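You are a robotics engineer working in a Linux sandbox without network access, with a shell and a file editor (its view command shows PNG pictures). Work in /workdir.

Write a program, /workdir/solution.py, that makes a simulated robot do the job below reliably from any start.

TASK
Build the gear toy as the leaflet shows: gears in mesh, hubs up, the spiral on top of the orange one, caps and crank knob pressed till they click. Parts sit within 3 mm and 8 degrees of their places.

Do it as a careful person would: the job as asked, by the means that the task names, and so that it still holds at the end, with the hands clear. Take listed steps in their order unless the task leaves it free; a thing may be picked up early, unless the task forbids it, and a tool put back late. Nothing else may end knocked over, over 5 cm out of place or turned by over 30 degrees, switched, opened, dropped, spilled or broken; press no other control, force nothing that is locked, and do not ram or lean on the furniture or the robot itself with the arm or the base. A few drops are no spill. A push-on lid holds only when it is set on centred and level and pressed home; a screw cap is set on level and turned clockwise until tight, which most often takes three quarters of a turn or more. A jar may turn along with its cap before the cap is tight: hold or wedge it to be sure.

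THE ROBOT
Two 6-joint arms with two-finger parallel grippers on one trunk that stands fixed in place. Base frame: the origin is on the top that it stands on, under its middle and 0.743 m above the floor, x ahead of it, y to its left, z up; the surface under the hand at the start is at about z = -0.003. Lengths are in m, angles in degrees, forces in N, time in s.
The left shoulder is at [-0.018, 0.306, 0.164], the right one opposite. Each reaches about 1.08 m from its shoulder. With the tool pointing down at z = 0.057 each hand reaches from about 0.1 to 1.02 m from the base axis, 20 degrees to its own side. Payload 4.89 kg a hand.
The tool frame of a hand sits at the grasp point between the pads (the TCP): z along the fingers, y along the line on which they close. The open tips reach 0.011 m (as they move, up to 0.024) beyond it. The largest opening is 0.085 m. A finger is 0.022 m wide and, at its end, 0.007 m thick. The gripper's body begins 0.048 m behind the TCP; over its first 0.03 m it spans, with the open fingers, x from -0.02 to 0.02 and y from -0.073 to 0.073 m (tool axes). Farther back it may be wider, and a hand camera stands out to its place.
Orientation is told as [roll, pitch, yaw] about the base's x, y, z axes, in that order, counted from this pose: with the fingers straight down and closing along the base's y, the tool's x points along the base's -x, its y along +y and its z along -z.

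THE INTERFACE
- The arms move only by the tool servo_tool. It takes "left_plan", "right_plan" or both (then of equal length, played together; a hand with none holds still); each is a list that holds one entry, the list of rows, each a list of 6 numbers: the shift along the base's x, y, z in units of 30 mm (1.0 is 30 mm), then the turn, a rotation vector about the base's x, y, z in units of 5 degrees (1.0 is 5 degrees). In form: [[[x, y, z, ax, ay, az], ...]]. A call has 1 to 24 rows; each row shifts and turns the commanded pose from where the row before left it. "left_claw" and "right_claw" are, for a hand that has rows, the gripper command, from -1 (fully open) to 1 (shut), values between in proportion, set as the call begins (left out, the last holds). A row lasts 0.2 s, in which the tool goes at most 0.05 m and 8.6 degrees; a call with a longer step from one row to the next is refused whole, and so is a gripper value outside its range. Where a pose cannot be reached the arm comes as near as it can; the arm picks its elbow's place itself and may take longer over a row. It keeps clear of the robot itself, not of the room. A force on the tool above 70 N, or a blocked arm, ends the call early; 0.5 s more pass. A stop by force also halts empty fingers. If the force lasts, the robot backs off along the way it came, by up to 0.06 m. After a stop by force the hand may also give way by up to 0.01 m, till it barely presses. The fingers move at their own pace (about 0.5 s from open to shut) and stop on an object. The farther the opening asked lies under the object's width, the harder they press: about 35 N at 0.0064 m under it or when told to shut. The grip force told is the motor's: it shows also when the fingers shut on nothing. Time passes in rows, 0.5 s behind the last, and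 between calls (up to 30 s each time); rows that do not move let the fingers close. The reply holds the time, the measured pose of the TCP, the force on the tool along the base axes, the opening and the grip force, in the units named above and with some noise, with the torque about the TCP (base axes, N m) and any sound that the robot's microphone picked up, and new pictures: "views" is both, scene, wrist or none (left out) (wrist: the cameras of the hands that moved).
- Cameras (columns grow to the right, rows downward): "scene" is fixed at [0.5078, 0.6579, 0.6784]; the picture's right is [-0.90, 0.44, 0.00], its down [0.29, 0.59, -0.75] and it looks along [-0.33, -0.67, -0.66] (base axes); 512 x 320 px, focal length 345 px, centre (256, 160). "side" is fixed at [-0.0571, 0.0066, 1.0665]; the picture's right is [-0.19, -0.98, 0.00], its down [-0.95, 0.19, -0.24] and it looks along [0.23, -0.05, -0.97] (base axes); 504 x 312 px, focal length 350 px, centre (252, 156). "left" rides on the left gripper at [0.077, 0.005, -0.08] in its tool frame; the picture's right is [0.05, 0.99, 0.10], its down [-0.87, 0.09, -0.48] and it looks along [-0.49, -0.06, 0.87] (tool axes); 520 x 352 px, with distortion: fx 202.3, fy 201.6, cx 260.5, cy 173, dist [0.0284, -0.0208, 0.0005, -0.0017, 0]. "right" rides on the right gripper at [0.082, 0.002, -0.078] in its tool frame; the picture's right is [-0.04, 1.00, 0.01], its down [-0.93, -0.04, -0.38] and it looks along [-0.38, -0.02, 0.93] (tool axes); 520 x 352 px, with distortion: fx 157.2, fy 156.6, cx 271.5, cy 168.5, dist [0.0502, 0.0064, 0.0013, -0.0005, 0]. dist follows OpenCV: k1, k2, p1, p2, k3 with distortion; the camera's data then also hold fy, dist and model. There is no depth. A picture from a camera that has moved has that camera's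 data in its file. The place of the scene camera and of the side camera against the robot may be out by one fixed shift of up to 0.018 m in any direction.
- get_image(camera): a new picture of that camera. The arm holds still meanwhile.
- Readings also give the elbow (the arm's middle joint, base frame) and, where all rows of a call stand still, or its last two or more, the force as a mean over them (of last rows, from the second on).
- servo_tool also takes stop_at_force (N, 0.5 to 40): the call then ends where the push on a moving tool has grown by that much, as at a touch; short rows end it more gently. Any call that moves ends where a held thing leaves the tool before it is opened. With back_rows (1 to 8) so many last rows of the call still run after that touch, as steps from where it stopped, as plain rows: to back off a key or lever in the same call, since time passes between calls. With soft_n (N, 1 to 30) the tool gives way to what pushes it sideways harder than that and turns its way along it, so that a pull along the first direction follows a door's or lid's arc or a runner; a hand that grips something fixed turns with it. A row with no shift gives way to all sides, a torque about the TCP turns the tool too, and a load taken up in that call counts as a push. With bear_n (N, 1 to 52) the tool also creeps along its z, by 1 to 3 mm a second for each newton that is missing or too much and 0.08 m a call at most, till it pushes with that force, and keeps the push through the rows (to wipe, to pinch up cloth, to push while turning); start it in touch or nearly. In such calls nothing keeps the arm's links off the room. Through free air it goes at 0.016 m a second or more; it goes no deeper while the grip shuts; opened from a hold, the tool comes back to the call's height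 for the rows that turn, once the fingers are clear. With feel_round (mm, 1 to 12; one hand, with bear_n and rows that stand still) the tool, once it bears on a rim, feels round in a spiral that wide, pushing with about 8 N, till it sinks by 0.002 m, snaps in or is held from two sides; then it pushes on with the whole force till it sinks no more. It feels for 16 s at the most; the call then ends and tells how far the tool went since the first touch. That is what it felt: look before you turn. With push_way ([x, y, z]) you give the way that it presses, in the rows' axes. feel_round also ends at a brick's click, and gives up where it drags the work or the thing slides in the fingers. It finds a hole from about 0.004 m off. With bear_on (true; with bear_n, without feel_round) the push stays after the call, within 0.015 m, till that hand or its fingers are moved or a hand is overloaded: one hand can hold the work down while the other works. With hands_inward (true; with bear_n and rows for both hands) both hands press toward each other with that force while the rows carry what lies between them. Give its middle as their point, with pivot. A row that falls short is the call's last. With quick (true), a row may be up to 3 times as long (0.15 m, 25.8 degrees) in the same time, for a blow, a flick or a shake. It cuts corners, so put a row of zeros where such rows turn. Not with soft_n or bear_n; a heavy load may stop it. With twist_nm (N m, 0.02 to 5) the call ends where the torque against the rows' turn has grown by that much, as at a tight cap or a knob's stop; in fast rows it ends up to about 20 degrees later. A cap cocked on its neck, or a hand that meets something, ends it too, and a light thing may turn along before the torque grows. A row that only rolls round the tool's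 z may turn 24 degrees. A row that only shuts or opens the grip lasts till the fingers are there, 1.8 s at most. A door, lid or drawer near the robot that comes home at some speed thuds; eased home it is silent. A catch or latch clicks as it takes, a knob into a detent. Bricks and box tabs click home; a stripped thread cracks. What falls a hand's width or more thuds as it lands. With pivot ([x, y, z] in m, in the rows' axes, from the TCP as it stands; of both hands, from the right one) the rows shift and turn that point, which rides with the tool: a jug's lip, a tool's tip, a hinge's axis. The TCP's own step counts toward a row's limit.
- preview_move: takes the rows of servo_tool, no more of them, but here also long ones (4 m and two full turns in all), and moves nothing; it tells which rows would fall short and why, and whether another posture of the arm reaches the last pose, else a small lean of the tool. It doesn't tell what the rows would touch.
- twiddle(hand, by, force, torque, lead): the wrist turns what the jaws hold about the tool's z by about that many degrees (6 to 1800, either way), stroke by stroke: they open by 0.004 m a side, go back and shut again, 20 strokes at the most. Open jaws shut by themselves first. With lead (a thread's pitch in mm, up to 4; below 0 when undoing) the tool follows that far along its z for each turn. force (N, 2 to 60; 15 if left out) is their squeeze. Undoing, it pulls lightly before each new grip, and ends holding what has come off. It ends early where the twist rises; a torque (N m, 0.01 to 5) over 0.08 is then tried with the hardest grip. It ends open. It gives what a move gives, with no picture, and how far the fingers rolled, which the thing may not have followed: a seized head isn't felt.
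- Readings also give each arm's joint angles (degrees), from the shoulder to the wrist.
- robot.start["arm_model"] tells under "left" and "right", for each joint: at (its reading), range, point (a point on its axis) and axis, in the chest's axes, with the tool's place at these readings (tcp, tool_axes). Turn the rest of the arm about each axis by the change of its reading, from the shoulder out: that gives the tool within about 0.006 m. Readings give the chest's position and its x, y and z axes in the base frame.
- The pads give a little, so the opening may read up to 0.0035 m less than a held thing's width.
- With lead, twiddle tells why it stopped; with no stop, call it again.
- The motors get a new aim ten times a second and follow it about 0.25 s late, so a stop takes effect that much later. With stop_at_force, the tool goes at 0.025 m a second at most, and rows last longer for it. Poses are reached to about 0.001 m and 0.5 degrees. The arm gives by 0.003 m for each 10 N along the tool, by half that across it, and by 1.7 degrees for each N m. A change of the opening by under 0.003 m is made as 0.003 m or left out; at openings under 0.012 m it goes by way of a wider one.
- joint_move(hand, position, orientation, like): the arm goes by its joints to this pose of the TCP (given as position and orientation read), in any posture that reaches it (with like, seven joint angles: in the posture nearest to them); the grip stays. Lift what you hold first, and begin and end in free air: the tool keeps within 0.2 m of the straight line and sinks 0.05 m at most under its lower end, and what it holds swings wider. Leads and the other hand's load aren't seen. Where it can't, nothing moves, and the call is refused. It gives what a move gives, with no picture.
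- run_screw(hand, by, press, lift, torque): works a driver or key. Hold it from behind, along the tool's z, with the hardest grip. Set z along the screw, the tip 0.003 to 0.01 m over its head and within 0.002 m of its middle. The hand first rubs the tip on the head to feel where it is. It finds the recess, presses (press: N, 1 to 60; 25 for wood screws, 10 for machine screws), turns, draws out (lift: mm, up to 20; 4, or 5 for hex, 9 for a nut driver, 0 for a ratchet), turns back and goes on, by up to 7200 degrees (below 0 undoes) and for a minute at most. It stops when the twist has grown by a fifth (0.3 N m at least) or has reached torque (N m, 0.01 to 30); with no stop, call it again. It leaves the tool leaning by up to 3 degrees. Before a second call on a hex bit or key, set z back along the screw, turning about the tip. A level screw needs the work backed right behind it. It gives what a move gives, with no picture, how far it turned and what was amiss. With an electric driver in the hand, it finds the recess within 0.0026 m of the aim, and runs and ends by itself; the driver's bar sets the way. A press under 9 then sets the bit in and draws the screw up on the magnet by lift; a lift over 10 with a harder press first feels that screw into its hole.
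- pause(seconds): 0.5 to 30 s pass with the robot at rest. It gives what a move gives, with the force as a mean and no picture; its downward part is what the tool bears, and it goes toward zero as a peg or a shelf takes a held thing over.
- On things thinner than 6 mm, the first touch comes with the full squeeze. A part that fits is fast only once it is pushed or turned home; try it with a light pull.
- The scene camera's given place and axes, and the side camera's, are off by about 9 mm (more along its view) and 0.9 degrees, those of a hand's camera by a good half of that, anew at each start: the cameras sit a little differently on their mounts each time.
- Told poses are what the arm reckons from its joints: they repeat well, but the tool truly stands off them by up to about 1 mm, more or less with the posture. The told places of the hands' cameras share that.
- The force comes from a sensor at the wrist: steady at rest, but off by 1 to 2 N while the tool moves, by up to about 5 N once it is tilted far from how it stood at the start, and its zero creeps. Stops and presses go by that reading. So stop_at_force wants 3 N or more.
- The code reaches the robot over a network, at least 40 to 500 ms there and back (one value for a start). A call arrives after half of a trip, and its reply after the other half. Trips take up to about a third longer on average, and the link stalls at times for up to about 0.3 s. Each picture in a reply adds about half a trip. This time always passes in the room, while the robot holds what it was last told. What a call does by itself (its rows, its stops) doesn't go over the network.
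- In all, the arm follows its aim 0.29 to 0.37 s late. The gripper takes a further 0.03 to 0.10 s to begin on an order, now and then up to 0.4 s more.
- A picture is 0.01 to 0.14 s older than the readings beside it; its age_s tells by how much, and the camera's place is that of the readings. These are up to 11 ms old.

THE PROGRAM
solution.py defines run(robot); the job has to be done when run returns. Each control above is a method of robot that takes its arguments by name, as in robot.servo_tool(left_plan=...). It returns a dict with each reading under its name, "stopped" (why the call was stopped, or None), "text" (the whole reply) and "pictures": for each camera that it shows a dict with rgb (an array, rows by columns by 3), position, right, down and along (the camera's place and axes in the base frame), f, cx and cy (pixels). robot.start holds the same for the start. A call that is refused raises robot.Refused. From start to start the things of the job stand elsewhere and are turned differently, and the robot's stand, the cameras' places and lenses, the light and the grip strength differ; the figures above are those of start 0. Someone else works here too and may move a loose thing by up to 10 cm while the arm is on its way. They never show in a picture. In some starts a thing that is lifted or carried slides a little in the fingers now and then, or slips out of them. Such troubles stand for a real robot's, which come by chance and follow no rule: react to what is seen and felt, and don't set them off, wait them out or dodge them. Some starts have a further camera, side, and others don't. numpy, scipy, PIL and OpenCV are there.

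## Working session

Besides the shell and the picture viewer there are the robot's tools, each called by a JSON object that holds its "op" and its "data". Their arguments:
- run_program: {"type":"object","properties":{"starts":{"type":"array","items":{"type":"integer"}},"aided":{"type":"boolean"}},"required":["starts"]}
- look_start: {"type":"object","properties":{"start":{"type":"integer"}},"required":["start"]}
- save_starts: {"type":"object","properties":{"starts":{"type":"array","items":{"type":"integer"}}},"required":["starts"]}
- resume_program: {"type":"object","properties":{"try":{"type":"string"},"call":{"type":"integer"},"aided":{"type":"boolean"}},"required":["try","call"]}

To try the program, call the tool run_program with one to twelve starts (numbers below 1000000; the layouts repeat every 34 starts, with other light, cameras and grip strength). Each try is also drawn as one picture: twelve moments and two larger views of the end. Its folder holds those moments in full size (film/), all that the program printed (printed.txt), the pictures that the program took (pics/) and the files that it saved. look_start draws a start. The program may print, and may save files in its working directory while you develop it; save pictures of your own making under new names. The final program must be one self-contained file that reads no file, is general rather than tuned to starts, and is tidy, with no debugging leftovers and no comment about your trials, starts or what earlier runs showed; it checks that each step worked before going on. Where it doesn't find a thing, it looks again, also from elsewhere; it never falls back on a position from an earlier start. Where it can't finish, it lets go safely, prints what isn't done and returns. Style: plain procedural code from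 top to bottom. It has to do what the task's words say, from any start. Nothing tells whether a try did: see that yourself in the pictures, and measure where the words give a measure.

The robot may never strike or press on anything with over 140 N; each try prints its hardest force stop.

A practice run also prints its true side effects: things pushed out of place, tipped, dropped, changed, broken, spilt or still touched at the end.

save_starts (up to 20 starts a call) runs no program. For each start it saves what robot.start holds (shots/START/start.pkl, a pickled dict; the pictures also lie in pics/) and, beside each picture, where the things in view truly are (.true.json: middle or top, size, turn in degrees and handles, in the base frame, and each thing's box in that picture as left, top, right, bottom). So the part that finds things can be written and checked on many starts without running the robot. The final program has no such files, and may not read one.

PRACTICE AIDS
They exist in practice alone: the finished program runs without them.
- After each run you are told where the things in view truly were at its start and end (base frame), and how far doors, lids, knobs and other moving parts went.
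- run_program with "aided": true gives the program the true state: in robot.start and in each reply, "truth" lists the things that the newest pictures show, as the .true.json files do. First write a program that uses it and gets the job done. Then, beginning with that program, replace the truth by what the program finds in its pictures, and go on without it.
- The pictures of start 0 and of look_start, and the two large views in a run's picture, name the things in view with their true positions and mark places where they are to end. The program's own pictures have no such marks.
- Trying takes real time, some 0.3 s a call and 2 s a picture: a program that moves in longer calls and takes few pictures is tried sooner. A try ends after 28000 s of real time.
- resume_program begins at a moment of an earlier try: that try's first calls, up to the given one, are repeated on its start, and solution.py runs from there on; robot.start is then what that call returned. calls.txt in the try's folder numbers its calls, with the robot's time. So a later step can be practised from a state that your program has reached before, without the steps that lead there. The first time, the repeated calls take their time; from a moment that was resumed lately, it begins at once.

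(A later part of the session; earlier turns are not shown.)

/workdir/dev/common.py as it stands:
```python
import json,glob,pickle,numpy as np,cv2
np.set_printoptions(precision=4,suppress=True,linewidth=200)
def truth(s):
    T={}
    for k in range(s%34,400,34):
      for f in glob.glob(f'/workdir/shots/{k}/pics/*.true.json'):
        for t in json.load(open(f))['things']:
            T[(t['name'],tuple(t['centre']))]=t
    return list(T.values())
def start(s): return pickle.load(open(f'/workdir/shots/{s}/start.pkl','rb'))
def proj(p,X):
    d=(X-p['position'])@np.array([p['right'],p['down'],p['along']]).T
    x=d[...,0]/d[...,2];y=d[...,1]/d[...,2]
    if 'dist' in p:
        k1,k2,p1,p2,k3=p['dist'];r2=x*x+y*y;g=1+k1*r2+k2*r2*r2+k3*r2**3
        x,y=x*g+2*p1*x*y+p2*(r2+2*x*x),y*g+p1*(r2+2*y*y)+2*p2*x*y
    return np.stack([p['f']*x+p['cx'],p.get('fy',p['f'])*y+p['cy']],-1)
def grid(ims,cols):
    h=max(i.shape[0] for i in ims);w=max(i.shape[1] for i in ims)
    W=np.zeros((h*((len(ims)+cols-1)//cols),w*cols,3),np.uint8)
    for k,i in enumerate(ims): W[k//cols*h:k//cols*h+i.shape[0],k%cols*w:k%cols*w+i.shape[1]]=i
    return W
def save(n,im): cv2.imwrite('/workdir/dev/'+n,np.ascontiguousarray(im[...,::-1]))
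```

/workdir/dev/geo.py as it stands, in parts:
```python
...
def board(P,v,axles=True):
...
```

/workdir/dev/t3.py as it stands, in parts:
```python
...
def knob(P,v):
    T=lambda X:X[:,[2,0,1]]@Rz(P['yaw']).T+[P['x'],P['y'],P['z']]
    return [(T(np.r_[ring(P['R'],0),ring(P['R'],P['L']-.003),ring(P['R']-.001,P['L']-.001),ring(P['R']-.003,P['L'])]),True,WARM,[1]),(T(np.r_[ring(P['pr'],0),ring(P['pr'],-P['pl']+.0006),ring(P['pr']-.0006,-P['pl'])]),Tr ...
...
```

View /workdir/dev/a.png

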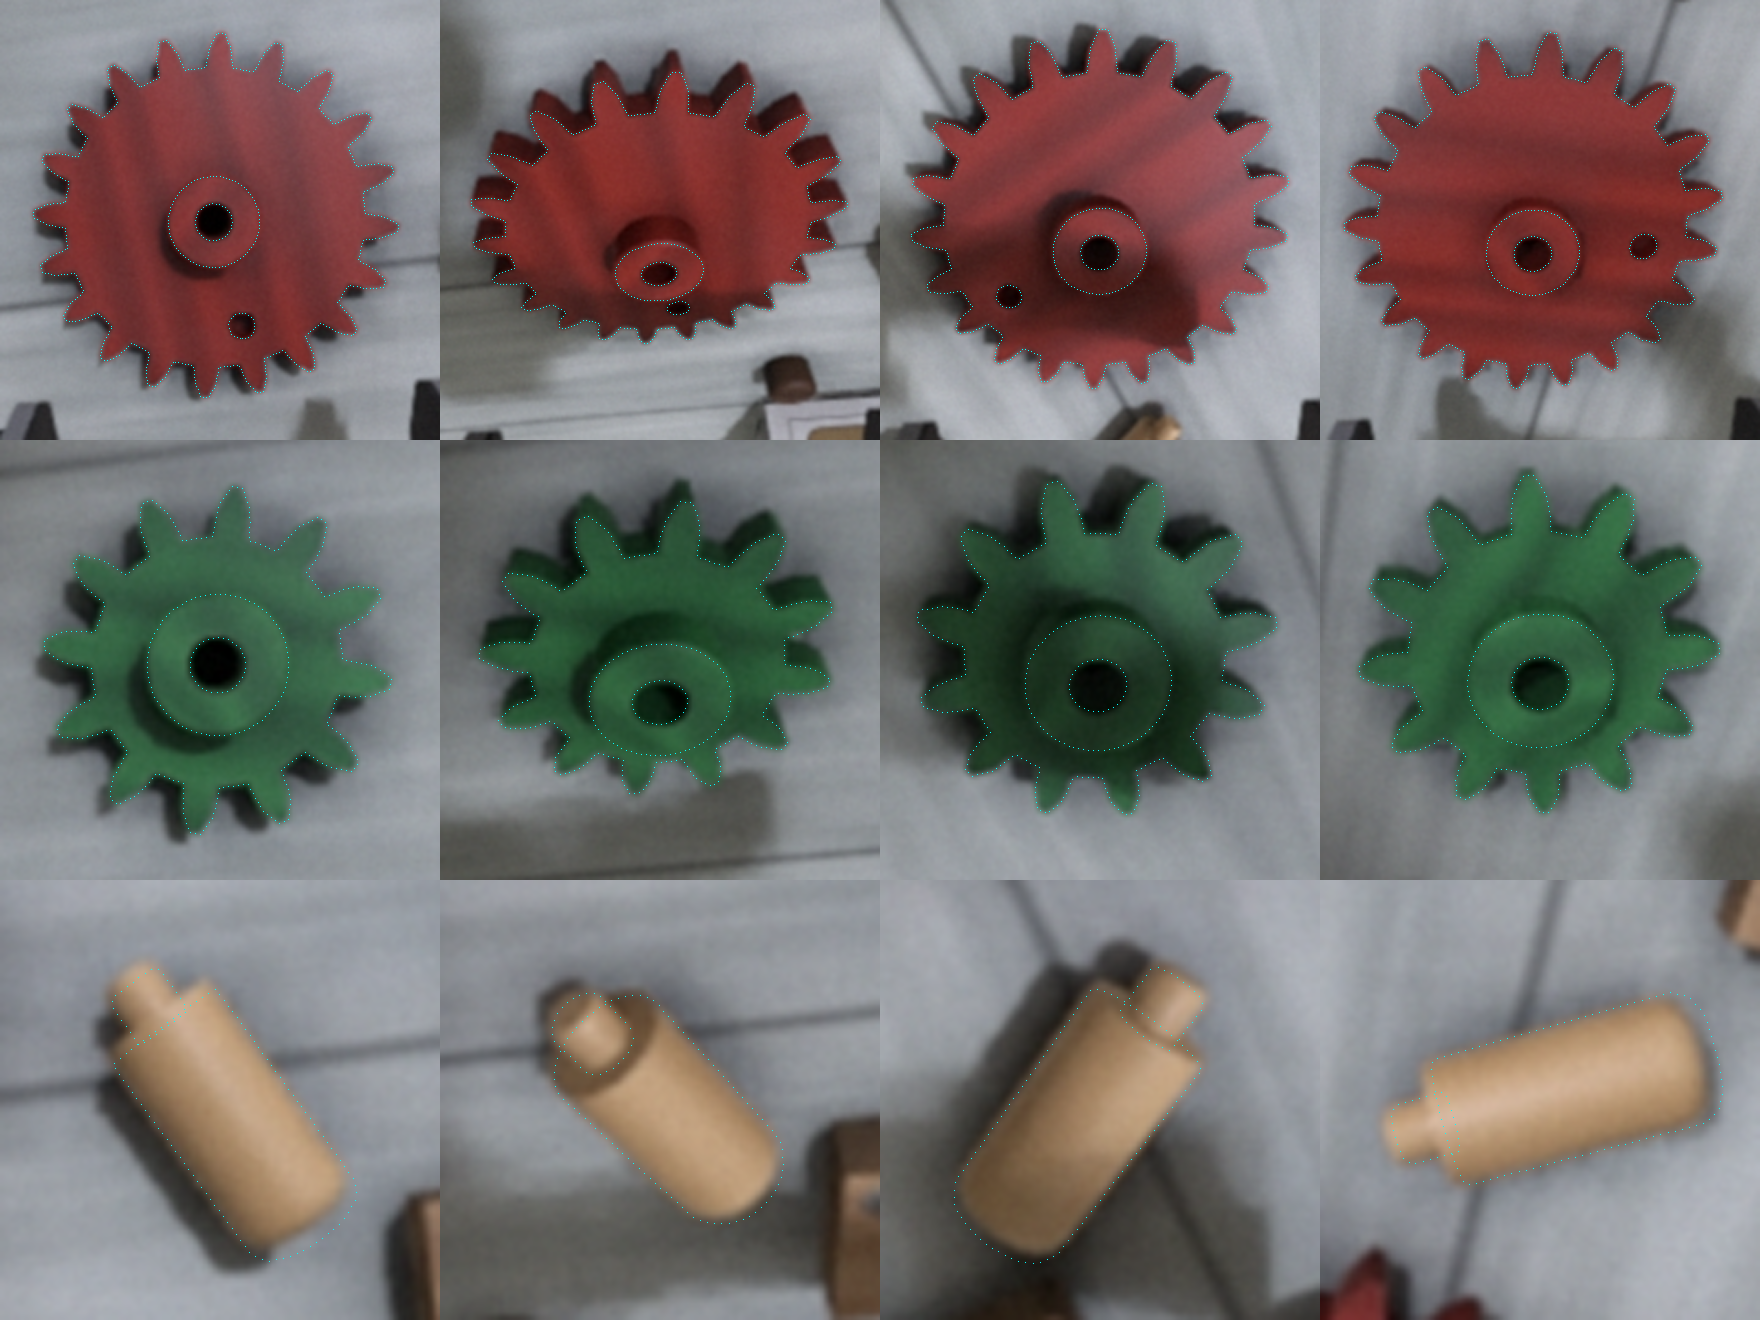

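```bash
mkdir -p /workdir/src; cd /workdir/src; cat > a_head.py <<'E'
"""Build the gear toy: five gears, the spiral disc, five caps and the crank knob.

The hand cameras survey the table and calibrate themselves on the board. Each part is then
measured from close by, picked, measured again in the fingers, set home by touch and checked.
Poses are 4x4 matrices in the base frame; lengths are in m, angles in degrees, forces in N.
"""
from types import SimpleNamespace

import cv2
import numpy as np
from scipy import ndimage
from scipy.spatial.transform import Rotation

# The toy at scale 1. Axle places are in the board's frame, whose origin is the middle of its top.
BOARD = np.array([0.2973, 0.1468, 0.0198])
AXLES = np.array([[-0.0873, -0.0059], [-0.0223, 0.0316], [0.01945, -0.01825],
                  [0.0655, 0.0203], [0.1009, -0.0151]])
AXLE_HEIGHTS = [0.0295, 0.0295, 0.0295, 0.0385, 0.0295]
AXLE_RADIUS = 0.0047
GEARS = ["red", "yellow", "blue", "orange", "green"]
TEETH = {"red": 20, "yellow": 10, "blue": 16, "orange": 8, "green": 12}
MODULE = 0.005
TOOTH = np.array([[-0.0060, 0.00365], [-0.0031, 0.0034], [-0.0001, 0.0029], [0.0036, 0.00105]])
PLATE_TOP, HUB_TOP, HUB_RADIUS, BORE_RADIUS = 0.0100, 0.0206, 0.0126, 0.0050
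CRANK_ARM, CRANK_HOLE_RADIUS = 0.0327, 0.0039
DISC_RADIUS, DISC_TOP = 0.0248, 0.0090
CAP_RADIUS, CAP_TOP = 0.0104, 0.0148
KNOB_RADIUS, KNOB_TOP, PEG_RADIUS, PEG_LENGTH = 0.0083, 0.0333, 0.0040, 0.0073
BLOCK = np.array([0.036, 0.036, 0.018])
SHEET_RATIO, SHEET_LEAN, STAND_DEPTH = 0.707, 27.0, 0.46

# The robot. The left arm is the mirror image of the right one.
MIRROR = {"left": np.array([1.0, -1.0, 1.0]), "right": np.ones(3)}
OTHER = {"left": "right", "right": "left"}
UP = np.array([0.0, 0.0, 1.0])
SHOULDER = np.array([0.06, -0.42, 0.164])
UPPER_ARM, FOREARM, WRIST_STEP, WRIST_TO_TCP = 0.425, 0.392, 0.1, 0.242
JOINT_LOW = np.array([-110, -70, 12, -55, 20, -168])
JOINT_HIGH = np.array([110, 100, 161, 265, 160, 168])
LINK_RADII = np.array([0.06, 0.06, 0.05, 0.055, 0.038, 0.04, 0.04, 0.04])
PARK_JOINTS = np.array([-5.0, -25.0, 78.0, 53.0, 90.0, 0.0])
MAX_OPENING = 0.085
ROOM_FRONT, ROOM_RIGHT = 0.69, -0.61


class Setback(Exception):
    """A step did not work; the caller may look again and retry."""


# ---------------------------------------------------------------- geometry

def shifted(x=0.0, y=0.0, z=0.0):
    """Translation(s) as 4x4 matrices."""
    x, y, z = np.broadcast_arrays(x, y, z)
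    pose = np.tile(np.eye(4), x.shape + (1, 1))
    pose[..., :3, 3] = np.stack([x, y, z], -1)
    return pose


def turned(x=0.0, y=0.0, z=0.0):
    """Rotation vector(s) in degrees as 4x4 matrices."""
    vector = np.stack(np.broadcast_arrays(x, y, z), -1).astype(float)
    pose = np.tile(np.eye(4), vector.shape[:-1] + (1, 1))
    matrices = Rotation.from_rotvec(vector.reshape(-1, 3), degrees=True).as_matrix()
    pose[..., :3, :3] = matrices.reshape(vector.shape + (3,))
    return pose


def inverse(pose):
    return np.linalg.inv(pose)


def carried(pose, points):
    """Points of a frame, given in its parent's frame."""
    return points @ np.swapaxes(pose[..., :3, :3], -1, -2) + pose[..., None, :3, 3]


def tool_down(yaw, lean):
    """Tool orientation; a positive lean lifts the camera side and keeps the jaws level."""
    return turned(z=yaw) @ turned(y=lean) @ turned(y=180)


def difference(start, end):
    """Shift and rotation vector that lead from one pose to another."""
    turn = Rotation.from_matrix(end[..., :3, :3] @ np.swapaxes(start[..., :3, :3], -1, -2))
    return np.concatenate([end[..., :3, 3] - start[..., :3, 3], turn.as_rotvec(degrees=True)], -1)


def length(vectors):
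    return np.linalg.norm(vectors, axis=-1)


def dot(a, b):
    return (a * b).sum(-1)


def heading(vector):
    return np.degrees(np.arctan2(vector[1], vector[0]))


def wrapped(angle, period=360.0):
    return (angle + period / 2) % period - period / 2


def tilt_of(pose):
    return np.degrees(np.arccos(np.clip(pose[..., 2, 2], -1, 1)))


def combinations(*axes):
    """Every combination of the given values, one flat array per axis."""
    return [a.ravel() for a in np.meshgrid(*axes, indexing="ij")]


def ring(radius, z, x=0.0, y=0.0, count=28):
    angle = np.arange(count) * 2 * np.pi / count
    return np.c_[x + radius * np.cos(angle), y + radius * np.sin(angle), np.full(count, z)]


def segment_distance(a, b, c, d):
    """Distance between the segments a-b and c-d."""
    u, v, w = b - a, d - c, a - c
    uu, uv, vv, uw, vw = dot(u, u) + 1e-12, dot(u, v), dot(v, v) + 1e-12, dot(u, w), dot(v, w)
    s = np.clip((uv * vw - vv * uw) / (uu * vv - uv * uv + 1e-14), 0, 1)
    t = np.clip((uv * s + vw) / vv, 0, 1)
    s = np.clip((uv * t - uw) / uu, 0, 1)
    return length(w + s[..., None] * u - t[..., None] * v)


def solid_distance(points, solid):
    """Signed distance of points to a solid: (round?, middle, half sizes)."""
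    is_round, middle, half = solid
    local = np.abs(points - middle)
    if is_round:
        excess = np.stack([length(local[..., :2]) - half[0], local[..., 2] - half[2]], -1)
    else:
        excess = local - half
    return length(np.maximum(excess, 0)) + np.minimum(excess.max(-1), 0)


def cylinder(radius, bottom, top, x=0.0, y=0.0):
    return True, np.array([x, y, (bottom + top) / 2]), np.array([radius, radius, (top - bottom) / 2])


def box(size, x=0.0, y=0.0, z=0.0):
    return False, np.array([x, y, z]), np.array(size) / 2


# ---------------------------------------------------------------- the robot's shape

def arm_shape(hand, joints):
    """Tool pose and the end points of the eight link capsules at these joint angles."""
    q = np.radians(np.moveaxis(np.asarray(joints, float), -1, 0))[..., None]
    ahead = np.cos(q[0]) * [1, 0, 0] + np.sin(q[0]) * [0, 1, 0]
    side = np.cross(UP, ahead)
    upper = np.sin(q[1]) * ahead + np.cos(q[1]) * UP
    fore = np.sin(q[1] + q[2]) * ahead + np.cos(q[1] + q[2]) * UP
    pitch = q[1] + q[2] - q[3]
    step = np.cos(pitch) * ahead - np.sin(pitch) * UP
    z = np.cross(side, step) * np.sin(q[4]) + side * np.cos(q[4])
    x = -step * np.cos(q[5]) - np.cross(z, step) * np.sin(q[5])
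    column = SHOULDER + 0 * side
    shoulder = column + 0.138 * side
    elbow = shoulder + UPPER_ARM * upper - 0.131 * side
    wrist1 = elbow + FOREARM * fore
    wrist2 = wrist1 + 0.127 * side
    wrist3 = wrist2 + WRIST_STEP * step
    spans = [(column, UP, -0.1, 0.02), (shoulder, side, -0.1, 0.02), (shoulder, upper, 0, 0.4),
             (elbow, side, 0.02, 0.14), (elbow, fore, 0.01, 0.39), (wrist1, side, -0.02, 0.12),
             (wrist2, step, -0.01, 0.11), (wrist3, z, -0.02, 0.06)]
    mirror = MIRROR[hand]
    starts = np.stack([p + a * way for p, way, a, _ in spans], -2) * mirror
    ends = np.stack([p + b * way for p, way, _, b in spans], -2) * mirror
    pose = shifted(*np.moveaxis((wrist3 + WRIST_TO_TCP * z) * mirror, -1, 0))
    pose[..., :3, :3] = np.stack([x * mirror, np.cross(z * mirror, x * mirror), z * mirror], -1)
    return pose, starts, ends


def joints_for(hand, pose):
    """Joint angles of the elbow-up posture for a tool pose; NaN where it is out of reach."""
    x, z, place = (pose[..., :3, k] * MIRROR[hand] for k in (0, 2, 3))
    wrist = place - WRIST_TO_TCP * z - SHOULDER
    with np.errstate(invalid="ignore", divide="ignore"):
        pan = np.arctan2(wrist[..., 1], wrist[..., 0]) - np.arcsin(0.134 / length(wrist[..., :2]))
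        ahead = np.stack([np.cos(pan), np.sin(pan), 0 * pan], -1)
        pitch = np.arctan2(-dot(z, ahead), -z[..., 2])
        step = np.cos(pitch)[..., None] * ahead - np.sin(pitch)[..., None] * UP
        wrist = wrist - WRIST_STEP * step
        out, high = dot(wrist, ahead), wrist[..., 2]
        elbow = np.arccos((out ** 2 + high ** 2 - UPPER_ARM ** 2 - FOREARM ** 2)
                          / (2 * UPPER_ARM * FOREARM))
        lift = np.arctan2(out, high) - np.arctan2(FOREARM * np.sin(elbow),
                                                  UPPER_ARM + FOREARM * np.cos(elbow))
        bend = np.arccos(dot(z, np.cross(UP, ahead)))
    roll = np.arctan2(-dot(np.cross(z, step), x), -dot(step, x))
    return np.degrees(np.stack([pan, lift, elbow, lift + elbow - pitch, bend, roll], -1))


def tip_reach(opening):
    """How far the fingertips reach beyond the TCP at this opening."""
    return np.sqrt(0.0575 ** 2 - (opening / 2 - 0.0057) ** 2) - 0.033


def hand_spheres(opening):
    """Rows of x, y, z, radius and the margin that the robot keeps from itself (tool frame)."""
    tip, half = tip_reach(opening), opening / 2
    swing = 0.57 - np.arcsin((half - 0.0057) / 0.0575)
    rows = [[0, 0, z, 0.04, 0.02] for z in (-0.095, -0.125, -0.155)]
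    rows += [[0.083, 0, -0.095, 0.028, -0.007], [0.05, 0, -0.115, 0.015, 0]]
    for s in (1, -1):
        for x in (-0.0085, -0.003, 0.003, 0.0085):
            rows += [[x, s * (half + 0.0035), tip - 0.003, 0.0035, 0.007]]
        for x in (-0.007, 0.007):
            rows += [[x, s * (half + 0.0045), tip - 0.011, 0.0045, 0.007],
                     [x, s * (half + 0.007), tip - 0.02, 0.005, 0.007],
                     [x, s * (half + 0.008), tip - 0.031, 0.0075, 0.007]]
        rows += [[0, s * (half + 0.01), tip - 0.044, 0.014, 0.008],
                 [0, s * (half + 0.02), tip - 0.052, 0.014, 0.008],
                 [0, s * (half / 2 + 0.012), tip - 0.07, 0.02, 0.002],
                 [0, s * (0.025 + 0.032 * np.cos(swing)), 0.032 * np.sin(swing) - 0.083, 0.015, 0.007]]
    return np.array(rows)


MAST = (np.array([0.0, 0.0, 0.09]), np.array([-0.16, 0.0, 0.7]), 0.018)
MAST_FOOT = cylinder(0.05, -0.1, 0.048)
MAST_BRACKET = box([0.19, 0.048, 0.02], x=-0.022, z=0.11)


def self_clearance(job, hand, joints, opening):
    """Room left between an arm at these joint angles (n x 6) and the rest of the robot."""
    pose, starts, ends = arm_shape(hand, joints)
    spheres = hand_spheres(opening)
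    centres = carried(pose, spheres[:, :3])
    a, b = np.concatenate([starts, centres], 1), np.concatenate([ends, centres], 1)
    radii = np.r_[LINK_RADII + 0.0205, spheres[:, 3] + spheres[:, 4]]

    def gap(first, c, d, radius):
        return (segment_distance(a[:, first:], b[:, first:], c, d) - radii[first:] - radius).min(1)

    gaps = [gap(first, starts[:, [k]], ends[:, [k]], radii[k] - slack)
            for k, first, slack in ((0, 4, 0), (1, 5, 0), (2, 5, 0), (4, 8, 0.015))]
    gaps.append(gap(2, *MAST))
    other = job.pose[OTHER[hand]]
    _, other_starts, other_ends = arm_shape(OTHER[hand], joints_for(OTHER[hand], other))
    gaps += [gap(2, other_starts[k], other_ends[k], radii[k]) for k in range(8)]
    gaps.append(gap(2, *carried(other, np.array([[0.02, 0, -0.12], [0.01, 0, -0.05]])), 0.1))
    feet = [cylinder(0.095, -0.1, 0.083, *(SHOULDER * m)[:2]) for m in MIRROR.values()]
    gaps += [(solid_distance(centres, solid) - radii[8:]).min(1) for solid in feet + [MAST_FOOT]]
    gaps.append(0.002 * np.minimum(joints - JOINT_LOW, JOINT_HIGH - joints).min(1))
    return np.nan_to_num(np.min(gaps, 0), nan=-1.0)


E
cd ../dev; cat > t4.py <<'E'
from common import *
exec(open('../src/a_head.py').read())
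job=SimpleNamespace(pose={h:arm_shape(h,PARK_JOINTS)[0] for h in MIRROR})
print(job.pose['left'],joints_for('left',job.pose['left']))
q=np.array([20,10,100,130,60,-70.]);print(joints_for('left',arm_shape('left',q)[0]),joints_for('right',arm_shape('right',q)[0]))
x,y,z,yaw,lean=combinations(np.arange(.1,.46,.05),np.arange(-.5,.06,.05),[.22,.3],[-60,-30,0,30,60,90,120,150,180],[0,15,30])
T=shifted(x,y,z)@tool_down(yaw,lean);J=joints_for('right',T);ok=self_clearance(job,'right',J,0.02)>0.03
_,A,B=arm_shape('right',J);sp=hand_spheres(0.02);C=carried(T,sp[:,:3])
ok&=((np.minimum(A[...,1],B[...,1])-LINK_RADII).min(1)>-0.58)&((C[...,1]-sp[:,3]).min(1)>-.56)&((C[...,0]+sp[:,3]-.5*C[...,2]).max(1)<.34)
print(ok.sum())
gx,gy=combinations(np.arange(-.02,.67,.02),np.arange(-.6,.61,.02));G=np.c_[gx,gy,0*gx]
want=(length(G)>.06)&(np.maximum(abs(gx-.06),abs(abs(gy)-.42))>.09)&~((abs(gy)>.42)&(gx<.15))
idx=np.where(ok)[0];V=[]
for i in idx:
    c=carried(T[i],np.array([[.08,0,-.078]]))[0];vis=np.ones(len(G),bool)
    for pt in(21,30):
        al=T[i,:3,:3]@[-np.sin(np.radians(pt)),0,np.cos(np.radians(pt))];rt=T[i,:3,1];dn=np.cross(al,rt)
        d=(G-c)@np.c_[rt,dn,al];vis&=(abs(d[:,0])<d[:,2]*245/225)&(abs(d[:,1])<d[:,2]*160/225)
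    a=np.r_[A[i],C[i][5:],C[i][:3],[MAST[0],[0,0,0],[-.1,0,.11]]];b=np.r_[B[i],C[i][5:],C[i][:3],[MAST[1],[0,0,.02],[.06,0,.11]]];r=np.r_[LINK_RADII+.025,sp[5:,3]+.004,sp[:3,3],.03,.06,.035]
    vis[vis]=(segment_distance(G[vis,None],c+0*G[vis,None],a,b)-r).min(1)>0
    dist=length(G-c);V.append(vis*np.clip((.62-dist)/.15,0,1)*np.clip((c[2]/dist-.55)/.2,0,1)*(gy<.22))
V=np.array(V);nx=len(set(gx));Vm=V.reshape(len(V),nx,-1)[:,:,::-1].reshape(len(V),-1);V2=(V+Vm)[:,want]
f=lambda c:(np.minimum(c,.8)*3+np.minimum(c,2)).sum(-1)
for n in(3,4):
    sel=list(np.random.default_rng(0).integers(len(V),size=n))
    for it in range(8*n):
        k=it%n;sel[k]=f(V2+sum(V2[s] for j,s in enumerate(sel) if j!=k)).argmax()
    c=V2[sel].sum(0);print(n,(c>.1).mean(),(c>.7).mean(),(c>1.5).mean())
    for s in sel: i=idx[s];print(np.array([x[i],y[i],z[i],yaw[i],lean[i]]),J[i].round())
    for row in np.where(want,(V+Vm)[sel].sum(0),-1).reshape(nx,-1)[::-2]: print(''.join(' ' if v<0 else str(int(np.ceil(v-.1))) for v in row))
E
time python3 t4.py
```

```text
[[-0.9962 -0.0872  0.      0.3042]
 [-0.0872  0.9962 -0.      0.3069]
 [ 0.     -0.     -1.      0.5431]
 [ 0.      0.      0.      1.    ]] [ -5. -25.  78.  53.  90.  -0.]
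[ 20.  10. 100. 130.  60. -70.] [ 20.  10. 100. 130.  60. -70.]
3022
3 0.9935518538420204 0.9548629768941429 0.7700161203653949
[ 0.35 -0.25  0.3  60.   30.  ] [ 21.  -8. 103.  71. 109. -35.]
[  0.4  -0.3   0.3 150.   30. ] [  11.  -30.  129.  123.  109. -143.]
[  0.2   -0.05   0.3  120.    30.  ] [ 64.  -3. 100.  79. 114. -52.]
0011112222222222222111111111111111111111112222222222222111100
1112222222222222222111221212222222121221112222222222222222111
1122222222222222221122222222222222222222211222222222222222211
1222222222222222221222222333333333332222221222222222222222221
2222222222222222222223333333333333333333222222222222222222222
2222222222222222222233333334444444333333322222222222222222222
2222222222222222311134444334444444334444311132222222222222222
2222222222222113211233322222224222222233321123112222222222222
2222222222222122333122222222222222222222213332212222222222222
1222222222222222233111112222222222222111113322222222222222221
1122222222232222222322222211112111122222232222222322222222211
1112222222222222222222222222222222222222222222222222222222111
1111222222222222222222222221344431222222222222222222222221111
              222222222222133323331222222222222              
              222222222222211111112222222222222              
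              2222222222222211 1122222222222222              
              22222222222222     22222222222222              
              11122222222222     22222222222111              
4 0.9973132724341752 0.9962385814078453 0.9543256313809779
[ 0.3 -0.1  0.3 90.  15. ] [ 41.  -8. 103.  85. 101. -48.]
[ 0.35 -0.35  0.22 90.   30.  ] [ 11. -21. 129. 102. 119. -78.]
[ 0.35 -0.05  0.3  90.   30.  ] [ 46.  10.  85.  73. 110. -40.]
[ 0.4 -0.4  0.3 90.  15. ] [ -9. -23. 117.  96. 105. -99.]
2222222222222223333322222222222222222222233333222222222222222
2222222222223334443332223333333333333222333444333222222222222
2222222222223334444422233344444444433322244444333222222222222
2222222222223334444222223333444443333222224444333222222222222
2222222222223334422222222333444443332222222244333222222222222
2222222222223323222222222233334333322222222223233222222222222
2222222222223323323332222222222222222222333233233222222222222
2222222222222223323332222222110112222222333233222222222222222
2222222222223323332222222233322233322222222333233222222222222
2222222222222223322223333332222222333333222233222222222222222
2222222222223333333222222222210122222222223333333222222222222
2222222222223334433322222222232322222222233344333222222222222
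2222222222223334443332222222444442222222333444333222222222222
              344444333222344444443222333444443              
              344444332234444444444432233444443              
              2333332222333444 4443332222333332              
              12222222223332     23332222222221              
              01111112222222     22222221111110              
real	0m16.963s
user	0m15.703s
sys	0m1.228s
```

```bash
cd /workdir && ls -la . src dev runs && cat src/a_head.py
```

```text
.:
total 36
drwxr-xr-x  8 agent agent 4096 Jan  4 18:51 .
drwxr-xr-x 22 root  root  4096 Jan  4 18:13 ..
drwxr-xr-x  2 agent agent 4096 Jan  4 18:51 dev
drwxr-xr-x  2 agent agent 4096 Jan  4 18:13 pics
drwxr-xr-x  8 agent agent 4096 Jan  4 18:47 runs
drwxr-xr-x 42 agent agent 4096 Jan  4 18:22 shots
-rw-r--r--  1 agent agent 3575 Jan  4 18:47 solution.py
drwxr-xr-x  2 agent agent 4096 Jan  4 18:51 src
drwxr-xr-x  3 agent agent 4096 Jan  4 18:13 start0

dev:
total 26264
drwxr-xr-x 2 agent agent    4096 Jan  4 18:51 .
drwxr-xr-x 8 agent agent    4096 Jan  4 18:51 ..
-rw-r--r-- 1 agent agent     842 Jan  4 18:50 P24.pkl
-rw-r--r-- 1 agent agent    1101 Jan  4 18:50 P24b.pkl
-rw-r--r-- 1 agent agent 2098467 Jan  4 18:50 a.png
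-rw-r--r-- 1 agent agent 2917172 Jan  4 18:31 b.png
-rw-r--r-- 1 agent agent 2035904 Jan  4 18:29 c.png
-rw-r--r-- 1 agent agent    1123 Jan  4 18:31 common.py
-rw-r--r-- 1 agent agent    2020 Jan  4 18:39 fitcol.py
-rw-r--r-- 1 agent agent    2315 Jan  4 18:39 fitcol2.py
-rw-r--r-- 1 agent agent    2440 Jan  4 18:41 fitcol3.py
-rw-r--r-- 1 agent agent    1965 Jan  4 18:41 fitcol4.py
-rw-r--r-- 1 agent agent  815802 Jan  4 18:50 g1.png
-rw-r--r-- 1 agent agent  682195 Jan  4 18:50 g2.png
-rw-r--r-- 1 agent agent  600414 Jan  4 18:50 g3.png
-rw-r--r-- 1 agent agent    5011 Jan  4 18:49 geo.py
-rw-r--r-- 1 agent agent    1190 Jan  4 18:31 head0.py
-rw-r--r-- 1 agent agent    1262 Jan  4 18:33 kin.py
-rw-r--r-- 1 agent agent     641 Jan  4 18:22 lst.py
-rw-r--r-- 1 agent agent 2994965 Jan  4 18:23 m_scene0.png
-rw-r--r-- 1 agent agent 2833354 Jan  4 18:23 m_scene1.png
-rw-r--r-- 1 agent agent 2962302 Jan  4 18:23 m_scene2.png
-rw-r--r-- 1 agent agent 2830109 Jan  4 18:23 m_side0.png
-rw-r--r-- 1 agent agent 2989166 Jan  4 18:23 m_side1.png
-rw-r--r-- 1 agent agent 3023056 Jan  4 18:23 m_side2.png
-rw-r--r-- 1 agent agent     624 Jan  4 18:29 mont.py
-rw-r--r-- 1 agent agent     868 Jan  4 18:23 summ.py
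-rw-r--r-- 1 agent agent    1680 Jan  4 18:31 t1.py
-rw-r--r-- 1 agent agent     964 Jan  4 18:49 t2.py
-rw-r--r-- 1 agent agent    2473 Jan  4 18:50 t3.py
-rw-r--r-- 1 agent agent    2316 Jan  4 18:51 t4.py

runs:
total 32
drwxr-xr-x 8 agent agent 4096 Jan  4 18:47 .
drwxr-xr-x 8 agent agent 4096 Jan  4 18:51 ..
drwxr-xr-x 3 agent agent 4096 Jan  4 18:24 003_start8
drwxr-xr-x 4 agent agent 4096 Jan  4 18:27 004_start13
drwxr-xr-x 4 agent agent 4096 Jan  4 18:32 005_start13
drwxr-xr-x 4 agent agent 4096 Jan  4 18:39 006_start13
drwxr-xr-x 4 agent agent 4096 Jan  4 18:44 007_start24
drwxr-xr-x 4 agent agent 4096 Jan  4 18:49 008_start24

src:
total 20
drwxr-xr-x 2 agent agent  4096 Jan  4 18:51 .
drwxr-xr-x 8 agent agent  4096 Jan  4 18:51 ..
-rw-r--r-- 1 agent agent 10993 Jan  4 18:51 a_head.py
"""Build the gear toy: five gears, the spiral disc, five caps and the crank knob.

The hand cameras survey the table and calibrate themselves on the board. Each part is then
measured from close by, picked, measured again in the fingers, set home by touch and checked.
Poses are 4x4 matrices in the base frame; lengths are in m, angles in degrees, forces in N.
"""
from types import SimpleNamespace

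import cv2
import numpy as np
from scipy import ndimage
from scipy.spatial.transform import Rotation

# The toy at scale 1. Axle places are in the board's frame, whose origin is the middle of its top.
BOARD = np.array([0.2973, 0.1468, 0.0198])
AXLES = np.array([[-0.0873, -0.0059], [-0.0223, 0.0316], [0.01945, -0.01825],
                  [0.0655, 0.0203], [0.1009, -0.0151]])
AXLE_HEIGHTS = [0.0295, 0.0295, 0.0295, 0.0385, 0.0295]
AXLE_RADIUS = 0.0047
GEARS = ["red", "yellow", "blue", "orange", "green"]
TEETH = {"red": 20, "yellow": 10, "blue": 16, "orange": 8, "green": 12}
MODULE = 0.005
TOOTH = np.array([[-0.0060, 0.00365], [-0.0031, 0.0034], [-0.0001, 0.0029], [0.0036, 0.00105]])
PLATE_TOP, HUB_TOP, HUB_RADIUS, BORE_RADIUS = 0.0100, 0.0206, 0.0126, 0.0050
CRANK_ARM, CRANK_HOLE_RADIUS = 0.0327, 0.0039
DISC_RADIUS, DISC_TOP = 0.0248, 0.0090
CAP_RADIUS, CAP_TOP = 0.0104, 0.0148
KNOB_RADIUS, KNOB_TOP, PEG_RADIUS, PEG_LENGTH = 0.0083, 0.0333, 0.0040, 0.0073
BLOCK = np.array([0.036, 0.036, 0.018])
SHEET_RATIO, SHEET_LEAN, STAND_DEPTH = 0.707, 27.0, 0.46

# The robot. The left arm is the mirror image of the right one.
MIRROR = {"left": np.array([1.0, -1.0, 1.0]), "right": np.ones(3)}
OTHER = {"left": "right", "right": "left"}
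UP = np.array([0.0, 0.0, 1.0])
SHOULDER = np.array([0.06, -0.42, 0.164])
UPPER_ARM, FOREARM, WRIST_STEP, WRIST_TO_TCP = 0.425, 0.392, 0.1, 0.242
JOINT_LOW = np.array([-110, -70, 12, -55, 20, -168])
JOINT_HIGH = np.array([110, 100, 161, 265, 160, 168])
LINK_RADII = np.array([0.06, 0.06, 0.05, 0.055, 0.038, 0.04, 0.04, 0.04])
PARK_JOINTS = np.array([-5.0, -25.0, 78.0, 53.0, 90.0, 0.0])
MAX_OPENING = 0.085
ROOM_FRONT, ROOM_RIGHT = 0.69, -0.61


class Setback(Exception):
    """A step did not work; the caller may look again and retry."""


# ---------------------------------------------------------------- geometry

def shifted(x=0.0, y=0.0, z=0.0):
    """Translation(s) as 4x4 matrices."""
    x, y, z = np.broadcast_arrays(x, y, z)
    pose = np.tile(np.eye(4), x.shape + (1, 1))
    pose[..., :3, 3] = np.stack([x, y, z], -1)
    return pose


def turned(x=0.0, y=0.0, z=0.0):
    """Rotation vector(s) in degrees as 4x4 matrices."""
    vector = np.stack(np.broadcast_arrays(x, y, z), -1).astype(float)
    pose = np.tile(np.eye(4), vector.shape[:-1] + (1, 1))
    matrices = Rotation.from_rotvec(vector.reshape(-1, 3), degrees=True).as_matrix()
    pose[..., :3, :3] = matrices.reshape(vector.shape + (3,))
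    return pose


def inverse(pose):
    return np.linalg.inv(pose)


def carried(pose, points):
    """Points of a frame, given in its parent's frame."""
    return points @ np.swapaxes(pose[..., :3, :3], -1, -2) + pose[..., None, :3, 3]


def tool_down(yaw, lean):
    """Tool orientation; a positive lean lifts the camera side and keeps the jaws level."""
    return turned(z=yaw) @ turned(y=lean) @ turned(y=180)


def difference(start, end):
    """Shift and rotation vector that lead from one pose to another."""
    turn = Rotation.from_matrix(end[..., :3, :3] @ np.swapaxes(start[..., :3, :3], -1, -2))
    return np.concatenate([end[..., :3, 3] - start[..., :3, 3], turn.as_rotvec(degrees=True)], -1)


def length(vectors):
    return np.linalg.norm(vectors, axis=-1)


def dot(a, b):
    return (a * b).sum(-1)


def heading(vector):
    return np.degrees(np.arctan2(vector[1], vector[0]))


def wrapped(angle, period=360.0):
    return (angle + period / 2) % period - period / 2


def tilt_of(pose):
    return np.degrees(np.arccos(np.clip(pose[..., 2, 2], -1, 1)))


def combinations(*axes):
    """Every combination of the given values, one flat array per axis."""
    return [a.ravel() for a in np.meshgrid(*axes, indexing="ij")]


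def ring(radius, z, x=0.0, y=0.0, count=28):
    angle = np.arange(count) * 2 * np.pi / count
    return np.c_[x + radius * np.cos(angle), y + radius * np.sin(angle), np.full(count, z)]


def segment_distance(a, b, c, d):
    """Distance between the segments a-b and c-d."""
    u, v, w = b - a, d - c, a - c
    uu, uv, vv, uw, vw = dot(u, u) + 1e-12, dot(u, v), dot(v, v) + 1e-12, dot(u, w), dot(v, w)
    s = np.clip((uv * vw - vv * uw) / (uu * vv - uv * uv + 1e-14), 0, 1)
    t = np.clip((uv * s + vw) / vv, 0, 1)
    s = np.clip((uv * t - uw) / uu, 0, 1)
    return length(w + s[..., None] * u - t[..., None] * v)


def solid_distance(points, solid):
    """Signed distance of points to a solid: (round?, middle, half sizes)."""
    is_round, middle, half = solid
    local = np.abs(points - middle)
    if is_round:
        excess = np.stack([length(local[..., :2]) - half[0], local[..., 2] - half[2]], -1)
    else:
        excess = local - half
    return length(np.maximum(excess, 0)) + np.minimum(excess.max(-1), 0)


def cylinder(radius, bottom, top, x=0.0, y=0.0):
    return True, np.array([x, y, (bottom + top) / 2]), np.array([radius, radius, (top - bottom) / 2])


def box(size, x=0.0, y=0.0, z=0.0):
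    return False, np.array([x, y, z]), np.array(size) / 2


# ---------------------------------------------------------------- the robot's shape

def arm_shape(hand, joints):
    """Tool pose and the end points of the eight link capsules at these joint angles."""
    q = np.radians(np.moveaxis(np.asarray(joints, float), -1, 0))[..., None]
    ahead = np.cos(q[0]) * [1, 0, 0] + np.sin(q[0]) * [0, 1, 0]
    side = np.cross(UP, ahead)
    upper = np.sin(q[1]) * ahead + np.cos(q[1]) * UP
    fore = np.sin(q[1] + q[2]) * ahead + np.cos(q[1] + q[2]) * UP
    pitch = q[1] + q[2] - q[3]
    step = np.cos(pitch) * ahead - np.sin(pitch) * UP
    z = np.cross(side, step) * np.sin(q[4]) + side * np.cos(q[4])
    x = -step * np.cos(q[5]) - np.cross(z, step) * np.sin(q[5])
    column = SHOULDER + 0 * side
    shoulder = column + 0.138 * side
    elbow = shoulder + UPPER_ARM * upper - 0.131 * side
    wrist1 = elbow + FOREARM * fore
    wrist2 = wrist1 + 0.127 * side
    wrist3 = wrist2 + WRIST_STEP * step
    spans = [(column, UP, -0.1, 0.02), (shoulder, side, -0.1, 0.02), (shoulder, upper, 0, 0.4),
             (elbow, side, 0.02, 0.14), (elbow, fore, 0.01, 0.39), (wrist1, side, -0.02, 0.12),
             (wrist2, step, -0.01, 0.11), (wrist3, z, -0.02, 0.06)]
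    mirror = MIRROR[hand]
    starts = np.stack([p + a * way for p, way, a, _ in spans], -2) * mirror
    ends = np.stack([p + b * way for p, way, _, b in spans], -2) * mirror
    pose = shifted(*np.moveaxis((wrist3 + WRIST_TO_TCP * z) * mirror, -1, 0))
    pose[..., :3, :3] = np.stack([x * mirror, np.cross(z * mirror, x * mirror), z * mirror], -1)
    return pose, starts, ends


def joints_for(hand, pose):
    """Joint angles of the elbow-up posture for a tool pose; NaN where it is out of reach."""
    x, z, place = (pose[..., :3, k] * MIRROR[hand] for k in (0, 2, 3))
    wrist = place - WRIST_TO_TCP * z - SHOULDER
    with np.errstate(invalid="ignore", divide="ignore"):
        pan = np.arctan2(wrist[..., 1], wrist[..., 0]) - np.arcsin(0.134 / length(wrist[..., :2]))
        ahead = np.stack([np.cos(pan), np.sin(pan), 0 * pan], -1)
        pitch = np.arctan2(-dot(z, ahead), -z[..., 2])
        step = np.cos(pitch)[..., None] * ahead - np.sin(pitch)[..., None] * UP
        wrist = wrist - WRIST_STEP * step
        out, high = dot(wrist, ahead), wrist[..., 2]
        elbow = np.arccos((out ** 2 + high ** 2 - UPPER_ARM ** 2 - FOREARM ** 2)
                          / (2 * UPPER_ARM * FOREARM))
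        lift = np.arctan2(out, high) - np.arctan2(FOREARM * np.sin(elbow),
                                                  UPPER_ARM + FOREARM * np.cos(elbow))
        bend = np.arccos(dot(z, np.cross(UP, ahead)))
    roll = np.arctan2(-dot(np.cross(z, step), x), -dot(step, x))
    return np.degrees(np.stack([pan, lift, elbow, lift + elbow - pitch, bend, roll], -1))


def tip_reach(opening):
    """How far the fingertips reach beyond the TCP at this opening."""
    return np.sqrt(0.0575 ** 2 - (opening / 2 - 0.0057) ** 2) - 0.033


def hand_spheres(opening):
    """Rows of x, y, z, radius and the margin that the robot keeps from itself (tool frame)."""
    tip, half = tip_reach(opening), opening / 2
    swing = 0.57 - np.arcsin((half - 0.0057) / 0.0575)
    rows = [[0, 0, z, 0.04, 0.02] for z in (-0.095, -0.125, -0.155)]
    rows += [[0.083, 0, -0.095, 0.028, -0.007], [0.05, 0, -0.115, 0.015, 0]]
    for s in (1, -1):
        for x in (-0.0085, -0.003, 0.003, 0.0085):
            rows += [[x, s * (half + 0.0035), tip - 0.003, 0.0035, 0.007]]
        for x in (-0.007, 0.007):
            rows += [[x, s * (half + 0.0045), tip - 0.011, 0.0045, 0.007],
                     [x, s * (half + 0.007), tip - 0.02, 0.005, 0.007],
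                     [x, s * (half + 0.008), tip - 0.031, 0.0075, 0.007]]
        rows += [[0, s * (half + 0.01), tip - 0.044, 0.014, 0.008],
                 [0, s * (half + 0.02), tip - 0.052, 0.014, 0.008],
                 [0, s * (half / 2 + 0.012), tip - 0.07, 0.02, 0.002],
                 [0, s * (0.025 + 0.032 * np.cos(swing)), 0.032 * np.sin(swing) - 0.083, 0.015, 0.007]]
    return np.array(rows)


MAST = (np.array([0.0, 0.0, 0.09]), np.array([-0.16, 0.0, 0.7]), 0.018)
MAST_FOOT = cylinder(0.05, -0.1, 0.048)
MAST_BRACKET = box([0.19, 0.048, 0.02], x=-0.022, z=0.11)


def self_clearance(job, hand, joints, opening):
    """Room left between an arm at these joint angles (n x 6) and the rest of the robot."""
    pose, starts, ends = arm_shape(hand, joints)
    spheres = hand_spheres(opening)
    centres = carried(pose, spheres[:, :3])
    a, b = np.concatenate([starts, centres], 1), np.concatenate([ends, centres], 1)
    radii = np.r_[LINK_RADII + 0.0205, spheres[:, 3] + spheres[:, 4]]

    def gap(first, c, d, radius):
        return (segment_distance(a[:, first:], b[:, first:], c, d) - radii[first:] - radius).min(1)

    gaps = [gap(first, starts[:, [k]], ends[:, [k]], radii[k] - slack)
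            for k, first, slack in ((0, 4, 0), (1, 5, 0), (2, 5, 0), (4, 8, 0.015))]
    gaps.append(gap(2, *MAST))
    other = job.pose[OTHER[hand]]
    _, other_starts, other_ends = arm_shape(OTHER[hand], joints_for(OTHER[hand], other))
    gaps += [gap(2, other_starts[k], other_ends[k], radii[k]) for k in range(8)]
    gaps.append(gap(2, *carried(other, np.array([[0.02, 0, -0.12], [0.01, 0, -0.05]])), 0.1))
    feet = [cylinder(0.095, -0.1, 0.083, *(SHOULDER * m)[:2]) for m in MIRROR.values()]
    gaps += [(solid_distance(centres, solid) - radii[8:]).min(1) for solid in feet + [MAST_FOOT]]
    gaps.append(0.002 * np.minimum(joints - JOINT_LOW, JOINT_HIGH - joints).min(1))
    return np.nan_to_num(np.min(gaps, 0), nan=-1.0)
```

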